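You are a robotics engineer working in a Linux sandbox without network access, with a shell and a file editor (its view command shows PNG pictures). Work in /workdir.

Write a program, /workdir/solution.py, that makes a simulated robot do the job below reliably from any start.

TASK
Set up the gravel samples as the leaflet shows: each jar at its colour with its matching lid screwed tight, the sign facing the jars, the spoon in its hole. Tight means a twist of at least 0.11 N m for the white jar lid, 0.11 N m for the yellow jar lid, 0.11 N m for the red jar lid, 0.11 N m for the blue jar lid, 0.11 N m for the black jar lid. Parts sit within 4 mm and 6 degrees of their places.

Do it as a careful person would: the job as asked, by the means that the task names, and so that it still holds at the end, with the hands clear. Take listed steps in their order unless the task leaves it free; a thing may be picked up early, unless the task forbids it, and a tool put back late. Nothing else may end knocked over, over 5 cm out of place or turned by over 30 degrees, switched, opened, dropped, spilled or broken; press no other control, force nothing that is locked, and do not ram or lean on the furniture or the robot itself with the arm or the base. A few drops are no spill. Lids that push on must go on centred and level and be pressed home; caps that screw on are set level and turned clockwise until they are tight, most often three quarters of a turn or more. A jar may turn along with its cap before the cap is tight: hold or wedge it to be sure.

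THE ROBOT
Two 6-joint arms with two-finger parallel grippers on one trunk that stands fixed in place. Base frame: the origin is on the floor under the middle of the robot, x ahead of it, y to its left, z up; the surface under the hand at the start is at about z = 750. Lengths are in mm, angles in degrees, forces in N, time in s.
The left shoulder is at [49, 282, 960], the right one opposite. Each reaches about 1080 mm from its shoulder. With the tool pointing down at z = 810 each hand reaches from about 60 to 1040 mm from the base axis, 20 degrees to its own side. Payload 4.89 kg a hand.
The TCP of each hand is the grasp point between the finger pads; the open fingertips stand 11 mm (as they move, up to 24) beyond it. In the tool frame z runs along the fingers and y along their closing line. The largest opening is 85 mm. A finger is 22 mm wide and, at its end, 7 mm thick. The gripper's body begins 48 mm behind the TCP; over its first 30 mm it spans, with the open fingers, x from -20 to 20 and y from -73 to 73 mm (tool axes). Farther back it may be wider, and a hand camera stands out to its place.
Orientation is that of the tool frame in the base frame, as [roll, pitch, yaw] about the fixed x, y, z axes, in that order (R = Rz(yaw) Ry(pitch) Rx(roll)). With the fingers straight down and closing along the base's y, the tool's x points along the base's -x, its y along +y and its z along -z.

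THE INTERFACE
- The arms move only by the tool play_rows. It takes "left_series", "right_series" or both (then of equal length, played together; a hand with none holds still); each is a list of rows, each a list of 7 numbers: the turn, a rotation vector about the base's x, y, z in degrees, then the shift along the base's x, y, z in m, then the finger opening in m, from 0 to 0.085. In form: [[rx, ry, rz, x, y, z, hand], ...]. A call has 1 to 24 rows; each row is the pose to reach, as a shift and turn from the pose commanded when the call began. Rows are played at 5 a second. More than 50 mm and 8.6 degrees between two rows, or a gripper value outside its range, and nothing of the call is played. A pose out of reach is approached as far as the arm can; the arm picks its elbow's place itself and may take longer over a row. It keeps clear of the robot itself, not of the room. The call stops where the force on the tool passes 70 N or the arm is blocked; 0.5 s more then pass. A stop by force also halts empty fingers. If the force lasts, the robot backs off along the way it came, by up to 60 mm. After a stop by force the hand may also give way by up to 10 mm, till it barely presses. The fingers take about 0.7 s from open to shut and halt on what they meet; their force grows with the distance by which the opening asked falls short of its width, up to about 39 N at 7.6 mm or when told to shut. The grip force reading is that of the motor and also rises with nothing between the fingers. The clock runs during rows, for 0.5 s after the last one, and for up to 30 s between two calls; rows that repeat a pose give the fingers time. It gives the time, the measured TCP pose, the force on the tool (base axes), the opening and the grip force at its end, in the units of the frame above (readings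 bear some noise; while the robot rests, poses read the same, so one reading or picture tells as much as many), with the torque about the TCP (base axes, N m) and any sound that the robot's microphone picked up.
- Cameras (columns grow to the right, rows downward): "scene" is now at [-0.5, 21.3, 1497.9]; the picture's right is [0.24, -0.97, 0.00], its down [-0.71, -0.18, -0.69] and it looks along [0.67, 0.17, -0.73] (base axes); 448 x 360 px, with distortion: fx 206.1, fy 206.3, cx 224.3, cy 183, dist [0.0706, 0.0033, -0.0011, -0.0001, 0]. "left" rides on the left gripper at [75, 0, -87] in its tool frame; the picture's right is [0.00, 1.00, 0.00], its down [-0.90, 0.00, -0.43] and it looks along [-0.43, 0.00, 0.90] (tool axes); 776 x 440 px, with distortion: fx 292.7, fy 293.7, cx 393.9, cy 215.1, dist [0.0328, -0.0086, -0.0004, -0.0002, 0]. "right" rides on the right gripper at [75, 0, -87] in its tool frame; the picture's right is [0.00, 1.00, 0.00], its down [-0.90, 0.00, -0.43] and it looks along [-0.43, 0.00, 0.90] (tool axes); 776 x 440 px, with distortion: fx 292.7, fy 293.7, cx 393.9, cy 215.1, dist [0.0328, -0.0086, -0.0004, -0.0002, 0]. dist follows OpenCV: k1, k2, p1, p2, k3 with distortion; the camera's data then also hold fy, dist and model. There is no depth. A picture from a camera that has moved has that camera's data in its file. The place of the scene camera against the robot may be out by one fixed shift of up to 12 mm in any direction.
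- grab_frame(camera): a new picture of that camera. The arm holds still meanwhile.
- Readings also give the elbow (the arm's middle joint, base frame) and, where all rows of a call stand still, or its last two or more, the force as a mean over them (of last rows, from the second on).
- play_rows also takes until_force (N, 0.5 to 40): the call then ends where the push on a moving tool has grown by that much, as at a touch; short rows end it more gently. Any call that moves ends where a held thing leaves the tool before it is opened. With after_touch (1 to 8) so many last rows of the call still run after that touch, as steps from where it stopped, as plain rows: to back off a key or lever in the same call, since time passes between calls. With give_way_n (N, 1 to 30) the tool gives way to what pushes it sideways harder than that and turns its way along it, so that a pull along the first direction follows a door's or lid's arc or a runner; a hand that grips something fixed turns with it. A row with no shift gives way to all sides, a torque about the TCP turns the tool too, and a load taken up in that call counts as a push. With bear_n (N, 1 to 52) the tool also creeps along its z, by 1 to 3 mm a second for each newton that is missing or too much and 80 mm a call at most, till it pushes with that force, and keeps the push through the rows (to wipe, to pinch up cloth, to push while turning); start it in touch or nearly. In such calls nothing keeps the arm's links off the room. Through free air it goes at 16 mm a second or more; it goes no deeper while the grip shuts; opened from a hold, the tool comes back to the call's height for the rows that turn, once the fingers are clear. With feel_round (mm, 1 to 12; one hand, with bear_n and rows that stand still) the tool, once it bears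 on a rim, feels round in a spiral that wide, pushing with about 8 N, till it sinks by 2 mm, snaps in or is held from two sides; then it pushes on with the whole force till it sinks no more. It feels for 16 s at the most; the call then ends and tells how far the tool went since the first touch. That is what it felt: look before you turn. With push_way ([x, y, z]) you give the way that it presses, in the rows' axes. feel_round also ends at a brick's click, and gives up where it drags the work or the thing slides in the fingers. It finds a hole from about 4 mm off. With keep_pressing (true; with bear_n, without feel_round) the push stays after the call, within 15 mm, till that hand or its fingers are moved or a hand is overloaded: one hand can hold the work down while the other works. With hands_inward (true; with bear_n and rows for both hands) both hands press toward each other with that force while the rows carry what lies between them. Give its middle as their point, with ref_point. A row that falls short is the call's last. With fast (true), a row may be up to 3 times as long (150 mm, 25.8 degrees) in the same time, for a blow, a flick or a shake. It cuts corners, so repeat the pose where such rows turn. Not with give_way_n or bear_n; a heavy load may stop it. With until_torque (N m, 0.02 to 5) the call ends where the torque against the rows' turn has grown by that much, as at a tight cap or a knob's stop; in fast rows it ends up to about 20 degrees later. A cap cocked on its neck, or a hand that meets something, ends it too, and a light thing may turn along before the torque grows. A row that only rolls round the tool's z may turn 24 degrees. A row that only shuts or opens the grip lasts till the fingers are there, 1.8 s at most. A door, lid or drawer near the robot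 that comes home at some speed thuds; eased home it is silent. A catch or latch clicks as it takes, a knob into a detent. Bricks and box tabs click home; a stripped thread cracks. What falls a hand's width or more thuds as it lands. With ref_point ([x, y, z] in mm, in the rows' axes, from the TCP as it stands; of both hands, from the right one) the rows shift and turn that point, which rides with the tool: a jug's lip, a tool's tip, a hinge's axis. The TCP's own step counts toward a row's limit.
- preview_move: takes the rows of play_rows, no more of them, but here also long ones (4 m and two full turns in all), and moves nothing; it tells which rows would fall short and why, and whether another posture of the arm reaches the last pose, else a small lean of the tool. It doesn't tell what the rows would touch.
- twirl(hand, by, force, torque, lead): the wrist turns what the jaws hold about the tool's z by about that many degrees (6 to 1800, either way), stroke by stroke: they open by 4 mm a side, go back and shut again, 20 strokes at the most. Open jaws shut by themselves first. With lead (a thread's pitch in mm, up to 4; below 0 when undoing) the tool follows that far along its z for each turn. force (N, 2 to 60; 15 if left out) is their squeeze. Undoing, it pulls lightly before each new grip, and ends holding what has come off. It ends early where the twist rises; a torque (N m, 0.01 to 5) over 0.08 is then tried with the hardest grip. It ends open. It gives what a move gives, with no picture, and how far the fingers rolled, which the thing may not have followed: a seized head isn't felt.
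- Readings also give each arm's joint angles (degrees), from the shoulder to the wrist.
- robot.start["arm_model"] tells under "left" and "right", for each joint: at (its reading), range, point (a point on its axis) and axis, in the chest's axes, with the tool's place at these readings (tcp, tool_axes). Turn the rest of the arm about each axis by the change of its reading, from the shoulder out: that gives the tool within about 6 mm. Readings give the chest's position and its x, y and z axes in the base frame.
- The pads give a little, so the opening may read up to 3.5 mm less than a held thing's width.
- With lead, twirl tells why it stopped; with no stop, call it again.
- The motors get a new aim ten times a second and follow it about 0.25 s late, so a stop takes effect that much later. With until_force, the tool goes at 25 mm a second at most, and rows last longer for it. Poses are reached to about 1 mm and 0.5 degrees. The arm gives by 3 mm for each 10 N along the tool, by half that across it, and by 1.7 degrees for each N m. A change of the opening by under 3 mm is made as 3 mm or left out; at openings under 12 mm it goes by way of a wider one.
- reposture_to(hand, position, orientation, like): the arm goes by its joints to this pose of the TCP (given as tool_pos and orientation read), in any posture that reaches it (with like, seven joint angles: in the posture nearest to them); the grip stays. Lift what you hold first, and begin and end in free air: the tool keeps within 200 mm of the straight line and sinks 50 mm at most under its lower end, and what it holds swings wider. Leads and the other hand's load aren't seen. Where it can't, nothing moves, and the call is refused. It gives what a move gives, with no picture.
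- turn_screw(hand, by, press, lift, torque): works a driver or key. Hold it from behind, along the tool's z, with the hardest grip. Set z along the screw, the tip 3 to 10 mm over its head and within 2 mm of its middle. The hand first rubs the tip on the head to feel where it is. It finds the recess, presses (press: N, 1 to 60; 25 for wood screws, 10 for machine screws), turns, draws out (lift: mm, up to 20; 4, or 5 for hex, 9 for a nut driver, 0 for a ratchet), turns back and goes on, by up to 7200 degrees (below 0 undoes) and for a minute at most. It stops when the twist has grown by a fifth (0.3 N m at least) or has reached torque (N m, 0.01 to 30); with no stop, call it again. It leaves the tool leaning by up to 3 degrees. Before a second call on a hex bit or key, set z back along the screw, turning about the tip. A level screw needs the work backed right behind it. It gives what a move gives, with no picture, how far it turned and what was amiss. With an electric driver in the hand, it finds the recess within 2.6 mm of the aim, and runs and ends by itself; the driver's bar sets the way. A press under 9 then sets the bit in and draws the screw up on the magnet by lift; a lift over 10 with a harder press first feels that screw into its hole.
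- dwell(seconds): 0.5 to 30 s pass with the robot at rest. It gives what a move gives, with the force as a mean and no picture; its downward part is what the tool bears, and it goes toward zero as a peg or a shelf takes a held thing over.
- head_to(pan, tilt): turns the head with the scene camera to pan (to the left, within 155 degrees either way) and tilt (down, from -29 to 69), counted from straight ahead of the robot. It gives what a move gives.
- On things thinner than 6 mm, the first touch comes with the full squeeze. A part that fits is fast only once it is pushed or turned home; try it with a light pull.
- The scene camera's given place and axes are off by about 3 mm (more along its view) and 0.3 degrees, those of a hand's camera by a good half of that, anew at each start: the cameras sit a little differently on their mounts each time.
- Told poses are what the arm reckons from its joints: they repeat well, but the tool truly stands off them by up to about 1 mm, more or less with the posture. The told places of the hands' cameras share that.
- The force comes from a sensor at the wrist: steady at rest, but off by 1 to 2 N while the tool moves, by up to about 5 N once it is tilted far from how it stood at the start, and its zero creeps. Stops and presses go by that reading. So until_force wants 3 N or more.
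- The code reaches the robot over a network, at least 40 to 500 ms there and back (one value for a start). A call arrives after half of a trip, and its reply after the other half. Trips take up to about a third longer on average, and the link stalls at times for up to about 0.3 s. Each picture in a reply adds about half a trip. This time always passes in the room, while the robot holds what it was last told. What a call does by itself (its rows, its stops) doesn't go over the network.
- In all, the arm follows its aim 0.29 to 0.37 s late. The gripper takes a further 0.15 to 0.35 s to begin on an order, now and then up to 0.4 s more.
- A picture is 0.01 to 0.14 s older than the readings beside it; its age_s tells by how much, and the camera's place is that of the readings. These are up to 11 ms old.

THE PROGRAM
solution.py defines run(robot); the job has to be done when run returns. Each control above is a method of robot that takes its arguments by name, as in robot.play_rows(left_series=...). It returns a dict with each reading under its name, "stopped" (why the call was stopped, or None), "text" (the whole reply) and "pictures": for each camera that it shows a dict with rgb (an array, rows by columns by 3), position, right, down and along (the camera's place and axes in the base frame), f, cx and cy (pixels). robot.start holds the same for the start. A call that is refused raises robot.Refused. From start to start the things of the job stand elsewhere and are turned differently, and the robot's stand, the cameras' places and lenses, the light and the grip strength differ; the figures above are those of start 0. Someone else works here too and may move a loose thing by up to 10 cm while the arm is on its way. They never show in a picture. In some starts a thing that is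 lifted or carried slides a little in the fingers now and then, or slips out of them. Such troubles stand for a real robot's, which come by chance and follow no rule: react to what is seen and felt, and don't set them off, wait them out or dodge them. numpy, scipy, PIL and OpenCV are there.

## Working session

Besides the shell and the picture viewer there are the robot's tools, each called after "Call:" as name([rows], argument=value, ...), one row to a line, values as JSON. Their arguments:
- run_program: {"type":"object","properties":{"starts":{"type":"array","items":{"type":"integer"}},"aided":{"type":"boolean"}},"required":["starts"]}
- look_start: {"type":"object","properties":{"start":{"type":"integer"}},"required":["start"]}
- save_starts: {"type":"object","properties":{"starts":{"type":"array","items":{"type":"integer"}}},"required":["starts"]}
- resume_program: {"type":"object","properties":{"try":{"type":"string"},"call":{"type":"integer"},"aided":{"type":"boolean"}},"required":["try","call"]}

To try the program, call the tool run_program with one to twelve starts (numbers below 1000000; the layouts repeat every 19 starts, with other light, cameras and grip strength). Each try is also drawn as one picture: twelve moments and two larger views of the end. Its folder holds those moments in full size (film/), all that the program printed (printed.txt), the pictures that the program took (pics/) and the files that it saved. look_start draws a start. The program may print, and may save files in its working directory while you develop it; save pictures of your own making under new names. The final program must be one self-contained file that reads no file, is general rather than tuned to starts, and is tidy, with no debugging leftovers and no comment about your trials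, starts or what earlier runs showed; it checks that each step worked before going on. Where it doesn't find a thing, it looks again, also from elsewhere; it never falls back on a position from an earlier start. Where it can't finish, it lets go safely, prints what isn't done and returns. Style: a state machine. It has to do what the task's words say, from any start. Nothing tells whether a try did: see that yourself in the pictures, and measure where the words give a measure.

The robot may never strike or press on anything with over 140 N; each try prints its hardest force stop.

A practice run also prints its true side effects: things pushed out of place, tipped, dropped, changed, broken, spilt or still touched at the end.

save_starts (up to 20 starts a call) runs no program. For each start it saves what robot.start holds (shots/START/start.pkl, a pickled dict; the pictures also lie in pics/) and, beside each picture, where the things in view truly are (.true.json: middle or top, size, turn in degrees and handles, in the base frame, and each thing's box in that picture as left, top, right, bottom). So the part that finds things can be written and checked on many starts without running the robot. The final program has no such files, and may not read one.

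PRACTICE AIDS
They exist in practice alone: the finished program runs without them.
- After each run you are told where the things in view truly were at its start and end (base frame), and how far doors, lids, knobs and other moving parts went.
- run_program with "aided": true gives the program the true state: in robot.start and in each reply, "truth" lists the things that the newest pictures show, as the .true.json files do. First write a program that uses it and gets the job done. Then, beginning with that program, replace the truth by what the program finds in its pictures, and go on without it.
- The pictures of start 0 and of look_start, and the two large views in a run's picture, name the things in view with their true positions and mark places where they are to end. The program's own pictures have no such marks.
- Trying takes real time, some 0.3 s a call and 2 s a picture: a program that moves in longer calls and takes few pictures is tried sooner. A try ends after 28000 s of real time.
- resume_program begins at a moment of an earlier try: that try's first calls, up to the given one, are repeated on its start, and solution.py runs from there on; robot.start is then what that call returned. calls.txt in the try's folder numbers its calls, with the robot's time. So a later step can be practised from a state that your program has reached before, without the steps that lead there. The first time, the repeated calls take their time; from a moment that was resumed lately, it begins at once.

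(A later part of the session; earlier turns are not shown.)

```bash
cd /workdir && ls && ls runs | tail -30 && wc -l dev/p*.py && cat dev/p7_job.py
```

```text
dev
pics
runs
shots
solution.py
start0
tab.py
009_start1
009_start11
009_start12
009_start3
009_start4
009_start8
010_start0
010_start3
011_start0
012_start0
013_start0
013_start4
014_start0
015_start0
016_start0
017_start1
017_start2
017_start3
017_start5
017_start6
017_start7
018_start1
019_start10
019_start11
019_start12
019_start13
019_start5
019_start7
019_start8
019_start9
  151 dev/p1_core.py
  134 dev/p2_view.py
   95 dev/p3_stand.py
   87 dev/p4_things.py
  158 dev/p5_parts.py
  188 dev/p6_hand.py
  554 dev/p7_job.py
 1367 total

# ---------------------------------------------------------------- the job

CARRY_Z = WELL_Z + 88.0   # a foot at this height clears the jars and their lids
STAND_GRIP = np.array([0.0, -6.0, 3.0])  # from the middle of its top: a finger in two wells each
TIGHT_Z = WELL_Z + 59.5   # the foot of a lid that is screwed home
TIGHT_TORQUE = 0.18       # the 0.11 asked for, and a margin for the sensor
TIP_OPENING, TIP = 22.0, 23.5  # with this opening both fingertips, this far out, stand on a lid
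LID_HEIGHT = 13.5
STROKE, LAST_STROKE = 280.0, 40.0
MOST_TRIES = 8
SPIRAL = [(0, 0), (0, 1), (0, -1), (1.3, 0), (-1.3, 0), (1, 1.8), (-1, -1.8), (-1, 1.8), (1, -1.8)]


class Job:
    """The state machine. Each state does one step, checks it and gives the next state."""

    def __init__(self, robot):
        self.robot = robot
        self.hands = {side: Hand(robot, side) for side in ("left", "right")}
        self.hands["left"].other, self.hands["right"].other = self.hands["right"], self.hands["left"]
        self.jars = {colour: Jar(colour) for colour in reversed(COLOURS)}
        self.sign = Sign("sign", SLOT)
        self.parts = [*self.jars.values(), *map(Lid, COLOURS), self.sign, Spoon("spoon", HOLE)]
        self.part = self.stand = self.table = None
        self.trays = {}
        self.tries = 0

    def run(self):
        state = self.survey
        while state:
            try:
                state = state()
            except (Trouble, self.robot.Refused) as trouble:
                print(f"{state.__name__} ({self.part.name if self.part else 'stand'}): {trouble}")
                state = None if state == self.finish else self.recover

    @property
    def hand(self):
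        return self.hands[self.part.side]

    @property
    def watcher(self):
        return self.hand.other

    # ------------------------------------------------------------ states: the stand

    def survey(self):
        """Find the stand, the trays, the parts and the table's front edge."""
        for side, hand in self.hands.items():
            wide = self.scout(hand)
            tray, _ = find_tray(wide, self.stand[:2] + [0, 280 * hand.sign])
            near = hand.look_at(at(tray, TRAY_Z), 340, -25 * hand.sign * self.tries)
            self.trays[side], met = find_tray(near, tray[:2])
            if met < 0.35:
                raise Trouble(f"no tray on the {side}")
            for part in self.loose(side):
                part.pose = self.spot(part, [wide, near])
            if side == "left":
                hand.park()
        if self.table is None:
            between = np.mean(list(self.trays.values()), axis=0)
            table, met = find_table_edge(hand.look_at(at(between, TABLE_Z) - 70 * X, 400, 90), between)
            if met < 0.5:
                raise Trouble("the table's edge doesn't show")
            self.table = table
        hand.park()
        return self.arrange

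    def arrange(self):
        """Bring the stand to where both hands can work on it, unless it is there."""
        goal = self.best_stand_frame()
        if self.stand_margin(self.stand[:2], self.stand[2]) > min(self.stand_margin(goal[:2], goal[2]) - 12, 10):
            return self.gauge
        self.count_try()
        hand, grasp = self.plan_stand_grip(goal)
        hand.travel(hand.within_reach(grasp.at_height(TRAVEL_Z + 20)), opening=80.0)
        before, self.stand = self.stand, self.find_stand(hand.look())
        if apart(before, self.stand) > 8 or abs(wrap(before[2] - self.stand[2])) > 3:
            hand.park()
            return self.arrange
        grasp = stand_pose(self.stand) @ stand_pose(before).inverse() @ grasp
        hand.move(grasp.shifted(70 * UP), grasp.shifted(26 * UP))
        before, self.stand = self.stand, self.find_stand(hand.look())
        if apart(before, self.stand) > 4 or abs(wrap(before[2] - self.stand[2])) > 3:
            raise Trouble("it has moved")
        if not hand.move(grasp, step=4.0, until_force=5):
            raise Trouble("the fingers didn't go into the wells")
        if abs(hand.grip(45.0) - 56.0) > 4:
            raise Trouble("the fingers didn't get hold of it")
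        way = self.plan_stand_way(hand, grasp, goal)
        hand.move(way[0], step=10.0)
        hand.move(*way[1:], step=20.0)
        hand.move(way[-1].shifted(-45 * UP), step=3.0, until_force=7)
        hand.unload()
        hand.grip(76.0)
        self.stand = goal
        self.stand = self.find_stand(hand.look_at(at(goal, STAND_Z), 300, heading(way[-1].axes)))
        hand.park()
        return self.arrange

    def gauge(self):
        """Learn how each camera sits on its hand, from looking at the stand from several sides."""
        for hand in self.hands.values():
            views = [hand.look_at(at(self.stand, STAND_Z), 240, -hand.sign * yaw, lean)
                     for yaw, lean in ((-50, 0), (40, 0), (130, 0), (60, 22))]
            frames = np.array([self.find_stand(view) for view in views])
            if apart(frames, frames[-1]).max() > 15:
                self.stand = frames[-1]
                raise Trouble("it moved while the cameras were gauged")
            hand.mount, self.stand = calibrate(views, frames)
            hand.gain = hand.gain * np.mean([white_balance(v, self.stand) for v in views], axis=0)
            if min(fit([v], stand_shape, self.stand, [0.05] * 3, (2,))[1] for v in views) < 0.6:
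                raise Trouble(f"the {hand.side} camera's views don't agree")
            hand.park()
        return self.choose

    # ------------------------------------------------------------ states: one part

    def choose(self):
        """Take up the next part in the leaflet's order."""
        self.part = next((part for part in self.parts if not part.done), None)
        if self.part is None:
            return self.inspect
        self.watch()
        return self.check if self.part.placed else self.locate

    def hunt(self):
        """Look for the part afresh, from other sides each time."""
        self.count_try()
        hand, tray = self.hand, self.trays[self.part.side]
        swing = 25 * (self.part.tries % 3)
        views = [hand.look_at(at(tray, TRAY_Z), 360, -hand.sign * (yaw - swing), lean)
                 for yaw, lean in ((20, 15), (90, 0))]
        for part in self.loose(hand.side):
            part.pose = self.spot(part, views)
        return self.locate

    def locate(self):
        """Measure the part from close by."""
        part, hand = self.part, self.hand
        if part.pose is None:
            return self.hunt
        if isinstance(part, Flat):
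            views = [hand.look_at(part.pose @ (60 * UP), 215, heading(part.pose.axes) + yaw, 38)
                     for yaw in (75, 125)]
        else:
            hand.travel(self.plan_grip().shifted(part.approach * UP), opening=part.opening)
            views = [hand.look()]
        rough = self.spot(part, views, part.pose.point)
        if rough is None:
            return self.hunt
        part.pose, met = part.refine(views, scatter(rough), part.standing_spread)
        return self.grasp if met > 0.45 else self.hunt

    def grasp(self):
        part, hand = self.part, self.hand
        grasp = self.plan_grip()
        above = grasp.shifted(part.approach * UP)
        if apart(above.point, hand.pose.point) > 20 or np.abs(above.axes - hand.pose.axes).max() > 0.1:
            hand.travel(above, opening=part.opening)
        else:
            hand.move(above)
        if not hand.move(grasp, step=5.0, until_force=5):
            raise Trouble("the fingers met something on the way down")
        nominal = grasp.inverse() @ Pose(part.pose.point, yawed(heading(grasp.axes) + 180))
        hand.settle(part.pose.point, nominal.point)
        if isinstance(part, Round):
            pose, met = part.refine([hand.look()], [part.pose], part.standing_spread)
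            if met < 0.3 or apart(pose.point, part.pose.point) > 4:
                raise Trouble("it isn't between the fingers")
        if abs(hand.grip(part.squeeze) - part.width) > 2.4:
            raise Trouble(f"the fingers shut to {hand.read('grip_width')} mm")
        part.taken_at = hand.pose
        part.in_hand = Pose((hand.pose.inverse() @ part.pose.point) * [1, 0, 1] + hand.bias * Y, nominal.axes)
        hand.move(hand.pose.shifted(25 * UP), step=9.0)
        return self.carry

    def carry(self):
        """Bring the held part over its place."""
        part, hand = self.part, self.hand
        goal = self.plan_put(part.in_hand).shifted((CARRY_Z - part.rest) * UP)
        hand.travel(goal, over=goal.point[2] + 50 * self.sign.placed, step=30.0)
        return self.align

    def align(self):
        """See with both cameras where the stand is and how the part sits in the fingers."""
        part, hand = self.part, self.hand
        self.watch()
        self.check_hold()
        held = hand.pose @ part.in_hand
        own, other = hand.look(), self.watcher.look().without(hand.solids())
        seen = self.find_stand(other.without([held @ part.solid]))
        before, self.stand = self.stand, seen
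        if apart(place(before, part.seat, 0), place(seen, part.seat, 0)) > 10:
            self.count_try()
            return self.carry
        bare = own.without([held @ part.solid, *self.solids(placed=True)])
        frame, met = fit([bare], stand_shape, seen, [2.0, 2.0, 0.1])
        if met > 0.45:
            other.eye = other.eye + place(frame, part.seat, 0) - place(seen, part.seat, 0)
            self.stand = frame
        views = [self.screened(view, held.point) for view in (own, other)]
        pose, met = part.refine(views, [held], part.held_spread)
        if met < part.sure:
            slid, slid_met = part.refine(views, slips(hand.pose, part.in_hand), part.held_spread)
            if slid_met > met + 0.15:
                pose, met = slid, slid_met
        if met > 0.4:
            part.in_hand = hand.pose.inverse() @ pose
            hand.bias += 0.6 * (part.in_hand.point[1] - hand.bias)
        part.aim = place(self.stand, part.seat, part.rest)
        if isinstance(part, Lid):
            jar = self.jars[part.colour]
            pose, met = jar.refine([v.without([held @ part.solid]) for v in views],
                                   [self.seated(jar)], [0.7, 0.7, 0, 0, 0, 0])
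            if met > 0.35 and apart(pose.point, part.aim) < 2.5:
                part.aim = at(pose.point, part.rest)
        return self.insert

    def insert(self):
        """Lower the part into its place, feeling round it where it meets the rim."""
        part, hand = self.part, self.hand
        put = self.plan_put(part.in_hand)
        put = put.shifted(part.aim - put @ part.in_hand.point)
        foot, rise = part.in_hand.point, part.entry - part.rest
        if not hand.move(put.shifted((CARRY_Z - part.rest - 4) * UP), put.shifted((rise + 13) * UP),
                         step=5.0, until_force=5):
            raise Trouble("it met something above its place")
        for offset in SPIRAL[:5 + 4 * part.tries]:
            shift = yawed(self.stand[2]) @ at(offset, 0.0)
            hand.settle(part.aim + shift, foot)
            start = hand.pose
            hand.move(start.shifted(-(rise + 19) * UP), step=2.0, until_force=4)
            if isinstance(part, Jar) and not self.sunk():
                hand.feel_in()
            self.check_hold()
            if self.sunk():
                return self.release
            hand.nudge((start.point[2] - hand.pose.point[2] + GIVE * hand.read("force")[2]) * UP)
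        raise Trouble("it doesn't go in")

    def release(self):
        part, hand = self.part, self.hand
        hand.unload()
        hand.grip(part.width + part.loosening)
        part.in_hand, part.placed = None, True
        if isinstance(part, Lid):
            hand.rise(28)
            return self.screw
        hand.rise(80)
        return self.check

    def screw(self):
        """Turn the lid on under the fingertips, whose press keeps the jar from turning along."""
        part = self.part
        above = Pose(at(part.aim, part.rest + LID_HEIGHT + TIP + 9), tool(0))
        part.side = max((self.hand, self.watcher), key=lambda hand: min(hand.slack(above), 12)).side
        hand = self.hand
        above = Pose(above.point, tool(hand.bearing(above)[0] + (STROKE + LAST_STROKE) / 2))
        self.watch()
        hand.travel(above, over=CARRY_Z + 32, opening=TIP_OPENING)
        for press in (15, 35, 45, 45, 45):
            hand.settle(above.point)
            if hand.move(hand.pose.at_height(TIGHT_Z + LID_HEIGHT + TIP - 4), step=2.0, until_force=4):
                raise Trouble("it isn't on its jar")
            hand.twist(STROKE, 14, press, 0.75 * TIGHT_TORQUE)
            if press > 15 and abs(hand.pose.point[2] - TIP - LID_HEIGHT - TIGHT_Z) < 3:
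                part.tight = hand.twist(LAST_STROKE, 10, 50, TIGHT_TORQUE)
            hand.nudge((0.5 * max(hand.read("force")[2], 0.0) + 9) * UP)
            if part.tight:
                hand.rise(50)
                return self.check
            hand.move(above)
        raise Trouble("it doesn't get tight")

    def check(self):
        """See that the part sits in its place."""
        part = self.part
        self.watch()
        view = self.watcher.look().without(self.hand.solids())
        self.stand = self.find_stand(view)
        part.done = self.verify(part, [view])
        if not part.done:
            view = self.hand.look_at(self.seated(part) @ (40 * UP), 260, -60 * self.hand.sign, 25)
            self.stand = self.find_stand(view)
            part.done = self.verify(part, [view])
        if part.done:
            return self.choose
        self.count_try()
        return self.screw if part.placed and isinstance(part, Lid) else self.hunt

    # ------------------------------------------------------------ states: the end, and trouble

    def inspect(self):
        """Look over the whole stand once more."""
        hand = self.hands["right"]
        self.hands["left"].park()
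        views = [hand.look_at(at(self.stand, STAND_Z + 45), 270, self.stand[2] + 90 + yaw, 38)
                 for yaw in (25, -15)]
        self.stand = self.find_stand(views[0])
        for part in self.parts:
            part.done = self.verify(part, views)
        if all(part.done for part in self.parts):
            return self.finish
        self.count_try()
        hand.park()
        return self.choose

    def recover(self):
        """Get clear, and go on from what the hand still holds."""
        owner = self.part or self
        owner.tries += 1
        if owner.tries > MOST_TRIES:
            return self.finish
        if self.part is None:
            for hand in self.hands.values():
                self.let_go(hand)
                hand.park()
            return self.inspect if any(part.placed for part in self.parts) else self.survey
        self.watcher.park()
        if self.part.in_hand is not None and self.hand.laden:
            return self.carry
        self.part.in_hand = None
        self.let_go(self.hand)
        return self.check if self.part.placed else self.hunt

    def finish(self):
        left = [part.name for part in self.parts if not part.done]
        print("Not done: " + ", ".join(left) if left else "All parts are in place.")
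        for hand in self.hands.values():
            self.let_go(hand)
            hand.park()

    # ------------------------------------------------------------ helpers: handling

    def count_try(self):
        owner = self.part or self
        owner.tries += 1
        if owner.tries > MOST_TRIES:
            raise Trouble("too many tries")

    def sunk(self):
        """Whether the held part's foot is well below the rim of its place."""
        part = self.part
        return part.entry - (self.hand.pose @ part.in_hand.point)[2] > min(0.55 * (part.entry - part.rest), 5)

    def check_hold(self):
        if not self.hand.laden:
            raise Trouble("it slipped out of the fingers")

    def let_go(self, hand):
        """Set down what the hand holds, open it a little and rise."""
        if hand.laden:
            if self.part and self.part.in_hand:
                back = self.part.taken_at
                hand.travel(back.shifted(25 * UP), over=back.point[2] + 140, step=30.0)
                hand.move(back.shifted(-8 * UP), step=3.0, until_force=5)
                self.part.in_hand = None
            elif not self.part:
                hand.move(hand.pose.at_height(STAND_Z - 10), step=3.0, until_force=7)
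            hand.unload()
            hand.grip(min(hand.read("grip_width") + 14, 85.0))
        hand.rise(max(TRAVEL_Z - hand.pose.point[2], 1.0))

    def watch(self):
        """Put the free hand where its camera has the part's place in view, out of the other's way."""
        part, hand, watcher = self.part, self.hand, self.watcher
        put = self.plan_put(part.in_hand or part.nominal_hold(0))
        poses = [put.shifted(rise * UP) for rise in (0, 50, 100)]
        if isinstance(part, Lid):
            poses += [Pose(put.point, tool(yaw)) for yaw in range(0, 360, 45)]
        if part.pose and not part.placed:
            poses += hand.between(poses[2], Pose(at(part.pose.point, TRAVEL_Z - 60), put.axes), 100.0)
        facing = np.clip(watcher.sign * (self.stand[2] + 90) - 12, -60, 0)
        options = []
        for aside in (0, 12, 24, 36):
            for back in (0, 20, 40, 70):
                post = watcher.vantage(place(self.stand, part.seat, STAND_Z + 40), 365 + back,
                                       watcher.sign * (facing - aside), 40)
                options.append((min(hand.gap(poses, post), 20 + 10 * part.tries) - 0.3 * aside - 0.2 * back, post))
        post = max(options, key=lambda option: option[0])[1]
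        if np.linalg.norm(post.point - watcher.pose.point) > 12:
            watcher.travel(post, opening=85.0)

    # ------------------------------------------------------------ helpers: seeing

    def loose(self, side):
        return [part for part in self.parts if part.side == side and not part.placed]

    def seated(self, part):
        z = TIGHT_Z if isinstance(part, Lid) else part.rest
        return Pose(place(self.stand, part.seat, z), yawed(self.stand[2]))

    def solids(self, placed):
        """The other parts' shapes: those on the stand, or those that aren't."""
        return [(self.seated(part) if placed else part.pose) @ part.solid for part in self.parts
                if part.placed == placed and (placed or part is not self.part and part.pose)]

    def screened(self, view, point):
        """The view without the parts on the stand that are nearer to it than the point."""
        return view.without([solid for solid in self.solids(placed=True)
                             if apart(solid.mean(0), point) > 30 and np.ptp(solid, axis=0).max() < 110
                             and apart(solid.mean(0), view.eye) < apart(point, view.eye)])

    def scout(self, hand):
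        """A wide view that shows the stand; the camera's colours are balanced on its wood."""
        for ahead, aside, yaw in ((500, 190, 0), (420, 260, -15), (560, 120, -30), (380, 100, 15)):
            point = hand.base + [ahead + 15 * self.tries, -hand.sign * aside, 0]
            hand.travel(Pose(at(point, TABLE_Z + 380), tool(hand.sign * yaw, 20)), opening=85.0)
            view = hand.look()
            frame, met = fit_stand(view, search_stand(view, [view.eye[0] + 340, 0], [400, 500]))
            if met > 0.6:
                gain = white_balance(view, frame)
                self.stand, hand.gain, view.rgb = frame, hand.gain * gain, view.rgb * np.float32(gain)
                return view
        raise Trouble("it is nowhere to be seen")

    def find_stand(self, view):
        """The stand's frame in this view, even if it has been moved."""
        load = [stand_pose(self.stand).inverse() @ solid for solid in self.solids(placed=True)]

        def fitted(guess):
            return fit_stand(view.without([stand_pose(guess) @ solid for solid in load]), guess)

        frame, met = fitted(self.stand)
        if met < 0.6:
            frame, met = max((frame, met), fitted(search_stand(view, self.stand[:2], 300)),
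                             key=lambda found: found[1])
        if met < 0.45:
            raise Trouble("the stand doesn't show")
        return frame

    def spot(self, part, views, near=None):
        """The rough pose of a standing part, close to a point or else anywhere about its tray."""
        tray = self.trays[part.side]
        area = grid(tray[:2], 250.0, 2.5) if near is None else grid(near[:2], 60.0, 2.0)
        score = cv2.blur(np.mean([part.search(view, area, tray[2]) for view in views], axis=0), (3, 3))
        if near is None:
            score -= 0.25 * (outside(tray, TRAY_HALF, area) > -15)
            score[(outside(self.stand, STAND_HALF, area) < 12) | (local(tray, area)[..., 1] > 135)] = 0
        else:
            score[apart(area, near) > 20] = 0
        xy = area.reshape(-1, 2)[score.argmax()]
        if score.max() < 0.22:
            return None
        return Pose(at(xy, TRAY_Z if outside(tray, TRAY_HALF, xy) < 0 else TABLE_Z), yawed(tray[2]))

    def verify(self, part, views):
        """Whether the views show the part home in its place; notes where it is if it is near it."""
        home = self.seated(part)
        views = [self.screened(view, home.point) for view in views]
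        pose, met = part.refine(views, [home, home.shifted(5 * UP)], part.seated_spread)
        part.pose, part.placed = pose, met > 0.3
        if isinstance(part, Lid) and not part.tight:
            return False
        return part.placed and abs(pose.point[2] - home.point[2]) < 3

    # ------------------------------------------------------------ helpers: planning

    def obstacles(self):
        """Points on all that a hand has to miss."""
        rim = lattice(np.linspace(-1, 1, 15), [-1, 1], [0])[:, :2]
        rim = np.vstack([rim, rim[:, ::-1]])
        rims = [place(tray, TRAY_HALF * rim, RIM_Z) for tray in self.trays.values()]
        return np.vstack([*self.solids(True), *self.solids(False), *rims,
                          place(self.stand, STAND_HALF * rim, STAND_Z)])

    def plan_put(self, in_hand):
        """The tool's pose with the part in its place, the fingers clear of its neighbours."""
        part, hand = self.part, self.hand
        seat = place(self.stand, part.seat, part.rest)
        poses = [Pose(seat, yawed(self.stand[2] + yaw)) @ in_hand.inverse() for yaw in part.put_yaws]
        return max(poses, key=lambda pose: min(self.room(pose), 15, 165 - abs(hand.roll(pose))))

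    def room(self, pose):
        """The arm's slack with the part carried above that pose."""
        return self.hand.slack(pose.at_height(CARRY_Z + self.part.grip_height))

    def plan_grip(self):
        """The most upright grip that reaches the part and its place and misses all else."""
        part, hand, points = self.part, self.hand, self.obstacles()
        options = []
        for lean, along in part.holds:
            in_hand = part.nominal_hold(lean, along)
            later = self.room(self.plan_put(in_hand))
            for rank, yaw in enumerate(part.grip_yaws):
                pose = Pose(part.pose.point, yawed(heading(part.pose.axes) + yaw)) @ in_hand.inverse()
                margin = min(later, self.room(pose), 165 - abs(hand.roll(pose)),
                             4 * clearance(pose, part.opening, points), 15)
                options.append((margin - 0.1 * (lean + along) - 0.15 * rank, pose))
        return max(options, key=lambda option: option[0])[1]

    def stand_margin(self, xy, yaw):
        """The least margin of the stand at these places: to reach, edges and other things."""
        xy, axes = np.asarray(xy)[..., None, :], yawed(yaw)[:2, :2]
        wells, rim = xy + np.array(list(WELLS.values())) @ axes.T, xy + STAND_BORDER @ axes.T
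        left, right = self.hands.values()

        def slack(hand, seats, kind, swing, lean):
            return hand.slack(Pose(at(seats, CARRY_Z + kind.grip_height), tool(yaw + swing, lean)))

        margins = [np.maximum(slack(right, wells, Lid, 0, 0), slack(left, wells, Lid, 0, 0)),
                   slack(right, wells, Lid, 140, 20), slack(left, wells, Jar, 30, 24),
                   np.maximum(*(slack(right, xy + axes @ HOLE, Spoon, 180, lean) for lean in (0, 30))),
                   2 * local(self.table, rim)[..., 0] + 30]
        margins += [3 * outside(tray, TRAY_HALF, rim) - 9 for tray in self.trays.values()]
        margins += [3 * (apart(rim, part.pose.point) - 25) for part in self.parts if part.pose]
        if self.sign.pose:
            sign = np.array([*self.sign.pose.point[:2], heading(self.sign.pose.axes)])
            margins.append(outside(sign, [80, 0], wells) - 70)
        facing = 3 * (68 - abs(wrap(yaw + 90)))
        return np.minimum(np.min([m.min(-1) for m in margins], axis=0), facing)

    def best_stand_frame(self):
        area = grid(np.mean(list(self.trays.values()), axis=0)[:2], [150, 90], 3.0).reshape(-1, 2)
        options = []
        for yaw in range(-150, -29, 3):
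            score = (np.minimum(self.stand_margin(area, yaw), 36) - 0.05 * apart(area, self.hands["right"].base)
                     - 0.4 * abs(yaw + 90))
            options.append((score.max(), np.array([*area[score.argmax()], yaw])))
        return max(options, key=lambda option: option[0])[1]

    def plan_stand_grip(self, goal):
        point = stand_pose(self.stand) @ STAND_GRIP
        points = np.vstack(self.solids(False))
        options = []
        for hand in self.hands.values():
            for yaw in (self.stand[2] - 90, self.stand[2] + 90):
                for lean in (0, 4, 8, 12, 16):
                    pose = Pose(point, tool(yaw, lean))
                    end = stand_pose(goal) @ stand_pose(self.stand).inverse() @ pose
                    margin = min(hand.slack(pose.shifted(70 * UP)), hand.slack(end), 20,
                                 2 * clearance(pose, 80, points), *(4 * (172 - abs(hand.roll(p))) for p in (pose, end)))
                    options.append((margin - 0.3 * lean - 0.005 * abs(hand.roll(end) - hand.roll(pose)), hand, pose))
        return max(options, key=lambda option: option[0])[1:]

    def plan_stand_way(self, hand, grasp, goal):
        """Tool poses that lift the stand, turn it where there is room and bring it over its goal."""
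        in_hand = grasp.inverse() @ stand_pose(self.stand)
        start, end = (pose.shifted(30 * UP) for pose in (grasp, stand_pose(goal) @ in_hand.inverse()))
        tall = np.vstack([solid for solid in self.solids(False) if solid[:, 2].max() > STAND_Z])
        options = []
        for xy in grid(goal[:2] + [25, 0], [25, 75], 25.0).reshape(-1, 2):
            way = [start, *(Pose(at(xy, start.point[2]), p.axes) for p in (start, end)), end]
            poses = [p @ in_hand for a, b in zip(way, way[1:]) for p in hand.between(a, b, 20)]
            gaps = [outside(np.array([*p.point[:2], heading(p.axes)]), STAND_HALF, tall).min() for p in poses]
            cost = np.sum(np.minimum(np.subtract(gaps, 25), 0) ** 2)
            options.append((cost + apart(xy, start.point) + 1.1 * apart(xy, end.point), way))
        return min(options, key=lambda option: option[0])[1]


def run(robot):
    Job(robot).run()
```

```bash
cd /workdir && cat dev/p1_core.py dev/p6_hand.py
```

```text
"""Set up the gravel sample stand: jars, lids, sign and spoon, in the leaflet's order.

Lengths are in mm, angles in degrees, forces in N and torques in N m, all in the base frame.
"""
import copy

import cv2
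import numpy as np
from scipy.optimize import least_squares
from scipy.spatial.distance import cdist
from scipy.spatial.transform import Rotation

COLOURS = ("white", "yellow", "red", "blue", "black")
TABLE_Z = 750.0
TRAY_HALF, TRAY_Z, RIM_Z = 110.0, TABLE_Z + 4.0, TABLE_Z + 12.0

# The stand's x runs from the white well to the black one, its y from the marks to the slot.
STAND_HALF = np.array([125.0, 44.0])
STAND_Z, WELL_Z = TABLE_Z + 28.0, TABLE_Z + 8.0
WELLS = {colour: np.array([48.0 * (i - 2), -6.0]) for i, colour in enumerate(COLOURS)}
WELL_R = 20.0
MARK_Y, MARK_HALF = -36.0, np.array([17.0, 6.0])
SLOT, SLOT_HALF = np.array([0.0, 32.0]), np.array([81.5, 2.3])
HOLE, HOLE_R = np.array([108.0, 32.0]), 6.75

TRAVEL_Z = TABLE_Z + 168.0  # an empty hand clears the sign from this height on
GIVE = 0.33  # mm that the arm gives along the tool for each newton

X, Y, UP = np.eye(3)
CAMERA = np.array([75.0, 0.0, -87.0])
SQUARE = np.array([[-1, -1], [1, -1], [1, 1], [-1, 1]])


# ---------------------------------------------------------------- geometry

def turn(vector):
    return Rotation.from_rotvec(vector, degrees=True).as_matrix()


def yawed(angle):
    return turn([0.0, 0.0, angle])


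def wrap(angle):
    return (angle + 180.0) % 360.0 - 180.0


def unit(v):
    return v / np.maximum(np.linalg.norm(v, axis=-1, keepdims=True), 1e-9)


def at(xy, z):
    """Points with the x and y of xy, at height z."""
    xy = np.asarray(xy, float)
    return np.stack(np.broadcast_arrays(xy[..., 0], xy[..., 1], z), -1)


def apart(a, b):
    """Level distance between points."""
    return np.linalg.norm(np.asarray(a)[..., :2] - np.asarray(b)[..., :2], axis=-1)


def place(frame, xy, z):
    """Base points of what lies at xy in a level frame (x, y, yaw)."""
    return at(np.asarray(xy)[..., :2] @ yawed(frame[2])[:2, :2].T + frame[:2], z)


def local(frame, points):
    return (np.asarray(points)[..., :2] - frame[:2]) @ yawed(frame[2])[:2, :2]


def outside(frame, half, points):
    """Level distance of points from a rectangle; negative within it."""
    d = np.abs(local(frame, points)) - half
    return np.linalg.norm(np.maximum(d, 0), axis=-1) + np.minimum(d.max(-1), 0)


def grid(centre, half, step):
    half = np.broadcast_to(half, 2)
    axes = [c + np.arange(-h, h + step / 2, step) for c, h in zip(centre, half)]
    return np.stack(np.meshgrid(*axes, indexing="ij"), -1)


def tool(yaw, lean=0.0):
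    """Fingers down with the camera looking along yaw, then leant that way about the closing line."""
    return yawed(yaw) @ turn([0.0, -lean, 0.0]) @ np.diag([-1.0, 1.0, -1.0])


def heading(axes):
    """The yaw of a tool or of a part, told by its y."""
    return np.degrees(np.arctan2(-axes[0, 1], axes[1, 1]))


def rotvec(axes):
    return Rotation.from_matrix(axes).as_rotvec(degrees=True)


def tilt(axes):
    return np.degrees(np.arccos(np.clip(axes[2, 2], -1, 1)))


def lattice(xs, ys, zs):
    return np.stack(np.meshgrid(xs, ys, zs), -1).reshape(-1, 3).astype(float)


def rings(radius, heights, count=12):
    angles = np.linspace(0, 2 * np.pi, count, endpoint=False)
    return np.vstack([at(radius * np.column_stack([np.cos(angles), np.sin(angles)]), z)
                      for z in heights])


class Pose:
    """A place and three axes; a @ b is the pose or the points b, given in a, in a's parent."""

    def __init__(self, point, axes=np.eye(3)):
        self.point, self.axes = np.array(point, float), np.array(axes, float)

    def __matmul__(self, other):
        if isinstance(other, Pose):
            return Pose(self @ other.point, self.axes @ other.axes)
        return np.asarray(other) @ self.axes.T + self.point

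    def inverse(self):
        return Pose(-self.point @ self.axes, self.axes.T)

    def shifted(self, by):
        return Pose(self.point + by, self.axes)

    def at_height(self, z):
        return Pose(at(self.point, z), self.axes)


def gripper_boxes(opening):
    """The hand as boxes in the tool frame: pads, links, knuckles, and last the body and camera."""
    y = opening / 2
    tip = np.sqrt(57.0 ** 2 - (y - 5.0) ** 2) - 32.3  # the fingers swing on 57 mm links
    finger = np.array([[[-11, 11], [y, y + 12], [tip - 38, tip]],
                       [[-16, 16], [y, y + 29], [-45, tip - 37]]])
    knuckle = 58 + 0.36 * y
    return np.vstack([finger, np.sort(finger * [[1], [-1], [1]]),
                      [[[-21, 21], [-knuckle, knuckle], [-83, -45]],
                       [[-50, 95], [-40, 40], [-240, -83]]]])


def clearance(pose, opening, points):
    """How far the hand in that pose stays from the points."""
    boxes = gripper_boxes(opening)
    p = (pose.inverse() @ points)[:, None]
    d = np.maximum(boxes[..., 0] - p, p - boxes[..., 1])
    return np.min(np.linalg.norm(np.maximum(d, 0), axis=-1) + np.minimum(d.max(-1), 0), initial=99)


# ---------------------------------------------------------------- the hands

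GIRTHS = np.tile([100, 100, 85, 65, 60, 60, 40], 10)  # the room that a skeleton's points need


class Trouble(Exception):
    """A step didn't work out."""


class Hand:
    """One arm with its gripper and camera."""

    def __init__(self, robot, side):
        self.robot, self.side, self.reply = robot, side, robot.start
        self.sign = 1.0 if side == "left" else -1.0
        self.opening = min(self.read("grip_width"), 85.0)
        self.mount, self.gain = np.zeros(6), np.ones(3)
        self.bias = 0.0  # how far along y its camera sees the middle between the fingers
        self.other = None
        model = robot.start["arm_model"][side]
        chest = Pose(robot.start["chest position"], np.transpose(robot.start["chest axes"]))
        joints, across = np.array(model["point"]), np.array(model["axis"][1])
        along = np.array(model["tool_axes"][2])
        self.base = chest @ joints[0]
        self.length = (model["tcp"] - joints[5]) @ along
        wrist = model["tcp"] - self.length * along
        self.offset = (wrist - joints[0]) @ across
        links = np.diff([*joints[[1, 3, 4]], wrist], axis=0)
        self.upper, self.fore, self.wrist = np.linalg.norm(np.cross(links, across), axis=1)

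    def read(self, name):
        return self.reply[f"{self.side}_{name}"]

    @property
    def laden(self):
        return self.read("grip_width") > self.opening + 1.4

    @property
    def pose(self):
        axes = Rotation.from_euler("xyz", self.read("orientation"), degrees=True).as_matrix()
        return Pose(self.read("tool_pos"), axes)

    def bearing(self, pose):
        """The way that the arm points when the tool has that pose, and the wrist from the base."""
        wrist = pose.point - self.length * pose.axes[:, 2] - self.base
        aside = np.arcsin(np.clip(self.offset / apart(wrist, [0, 0]), -1, 1))
        return np.degrees(np.arctan2(wrist[..., 1], wrist[..., 0]) - aside), wrist

    def stretch(self, pose):
        """How far out and up from the base the forearm ends when the tool has that pose."""
        angle, wrist = self.bearing(pose)
        c, s, z = np.cos(np.radians(angle)), np.sin(np.radians(angle)), pose.axes[:, 2]
        lean = np.arctan2(z[0] * c + z[1] * s, -z[2])
        return (wrist[..., 0] * c + wrist[..., 1] * s - self.wrist * np.cos(lean),
                wrist[..., 2] - self.wrist * np.sin(lean))

    def slack(self, pose):
        """How much farther the arm could stretch in that pose."""
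        return self.upper + self.fore - np.hypot(*self.stretch(pose))

    def skeleton(self, pose):
        """Points along the arm, from the shoulder to the camera, when the tool has that pose."""
        (angle, wrist), (out, up) = self.bearing(pose), self.stretch(pose)
        reach = np.hypot(out, up)
        bend = np.clip((self.upper ** 2 + reach ** 2 - self.fore ** 2) / (2 * self.upper * reach), -1, 1)
        elbow = turn(-np.degrees(np.arctan2(up, out) + np.arccos(bend)) * Y) @ X * self.upper
        end, aside = np.array([out, 0.0, up]), self.offset * Y
        joints = np.array([aside, elbow + aside, elbow, end, end + aside]) @ yawed(angle).T + self.base
        joints = np.vstack([joints, wrist + self.base, pose.point, pose @ CAMERA])
        return np.linspace(joints[:-1], joints[1:], 10).reshape(-1, 3)

    def gap(self, poses, other_pose):
        """The least spare room between this arm in any of the poses and the other arm."""
        other = self.other.skeleton(other_pose)
        return min((cdist(self.skeleton(p), other) - GIRTHS - GIRTHS[:, None]).min() for p in poses)

    def roll(self, pose):
        """The last joint's angle in that pose."""
        return wrap(heading(pose.axes) - self.bearing(pose)[0])

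    def within_reach(self, pose, slack=10):
        while self.slack(pose) < slack and apart(pose.point, self.base) > 500:
            pose = pose.shifted(3.0 * unit(at(self.base - pose.point, 0.0)))
        return pose

    def play(self, rows, **options):
        """Play rows of turn, shift and opening. Tells whether they ran to their end."""
        series = [[float(v) for v in (*spin, *np.divide(shift, 1000), opening / 1000)]
                  for spin, shift, opening in rows]
        self.reply = self.robot.play_rows(**{f"{self.side}_series": series}, **options)
        self.opening = rows[-1][2]
        if self.reply["stopped"] and not options:
            raise Trouble(f"the {self.side} hand was stopped: {self.reply['stopped']}")
        return not self.reply["stopped"]

    def between(self, a, b, step):
        """Poses from a to b that keep the last joint within its range."""
        swing = self.bearing(b)[0] + self.roll(b) - self.bearing(a)[0] - self.roll(a)
        lean = rotvec(yawed(-swing) @ b.axes @ a.axes.T)
        count = max(np.linalg.norm(b.point - a.point) / step, np.linalg.norm(lean + swing * UP) / 8)
        return [Pose(a.point + f * (b.point - a.point), yawed(f * swing) @ turn(f * lean) @ a.axes)
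                for f in np.linspace(0, 1, int(count) + 2)[1:]]

    def move(self, *goals, opening=None, step=45.0, **options):
        """Go through the goals. With until_force, tells whether the way was free."""
        opening = self.opening if opening is None else opening
        path = [self.pose]
        for goal in goals:
            path += self.between(path[-1], goal, step) + ([] if options else [goal])
        for first in range(0, len(path) - 1, 22):
            start = path[first]
            rows = [(rotvec(p.axes @ start.axes.T), p.point - start.point, opening)
                    for p in path[first + 1:first + 23]]
            if not self.play(rows, **options):
                return False
        miss = self.pose.inverse() @ path[-1]
        if np.linalg.norm(miss.point) > 6 or np.linalg.norm(rotvec(miss.axes)) > 3:
            raise Trouble(f"the {self.side} hand falls short of its aim")
        return True

    def way_to(self, goal, over=TRAVEL_Z):
        """Up, across and down to the goal."""
        low = [pose for pose in (self.pose, goal) if pose.point[2] < over - 3]
        return [*(self.within_reach(pose.at_height(over), 2) for pose in low), goal]

    def travel(self, goal, over=TRAVEL_Z, **options):
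        """Go to the goal; an idle other hand makes way first."""
        if self.gap(self.between(self.pose, goal, 60.0), self.other.pose) < 5 and not self.other.laden:
            self.other.park()
        self.move(*self.way_to(goal, over), **options)

    def rise(self, by):
        """Straight up, and nearer to the robot where the arm can't reach that high."""
        self.move(*(self.within_reach(self.pose.shifted(part * by * UP), 2) for part in (0.5, 1)), step=20.0)

    def nudge(self, shift):
        self.play([(np.zeros(3), shift, self.opening)] * 2)

    def settle(self, aim, tip=(0.0, 0.0, 0.0)):
        """Bring a point of the tool frame level over the aim, by what the joints read."""
        for _ in range(3):
            error = at(aim - self.pose @ tip, 0.0)
            if np.linalg.norm(error) > 0.5:
                self.nudge(0.8 * error)

    def grip(self, opening):
        """Drive the fingers to an opening. Gives the width at which they come to rest."""
        self.play([(np.zeros(3), np.zeros(3), opening)] * 3)
        return self.read("grip_width")

    def feel_in(self):
        """Feel round on a rim till the held part sinks in."""
        self.play([(np.zeros(3), np.zeros(3), self.opening)] * 3, bear_n=8, feel_round=4)

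    def twist(self, angle, count, press, torque):
        """Turn clockwise in count rows while pressing down. Tells whether that torque was met."""
        angles = [0.0, 0.0, *np.linspace(0, angle, count + 1)]
        self.play([(-a * UP, np.zeros(3), self.opening) for a in angles], bear_n=press, until_torque=torque)
        return "torque" in (self.reply["stopped"] or "")

    def unload(self, keep=0.0):
        """Rise till the hand presses down with no more than keep."""
        press = self.read("force")[2] - keep
        if press > 2:
            self.nudge(GIVE * min(press, 70.0) * UP)

    def solids(self):
        boxes = gripper_boxes(np.clip(self.read("grip_width"), 0, 85)) + [-1, 1]
        return [self.pose @ lattice(*box) for box in boxes]

    def look(self):
        picture = self.robot.grab_frame(camera=self.side)["pictures"][self.side]
        return View(picture, self.mount, self.gain).without(self.solids()[:-1])

    def vantage(self, point, distance, yaw, lean):
        """A pose from which the camera has the point at that distance, well clear of the fingers."""
        axes = tool(yaw, lean)
        pose = Pose(point - distance * tool(yaw, lean + 15)[:, 2] - axes @ CAMERA, axes)
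        return self.within_reach(pose.at_height(max(pose.point[2], TRAVEL_Z)))

    def look_at(self, point, distance, yaw, lean=0.0):
        self.travel(self.vantage(point, distance, yaw, lean), opening=85.0)
        return self.look()

    def park(self):
        self.move(*self.way_to(Pose(at(self.base + 480 * X, TRAVEL_Z + 85), tool(0))), opening=85.0)
```

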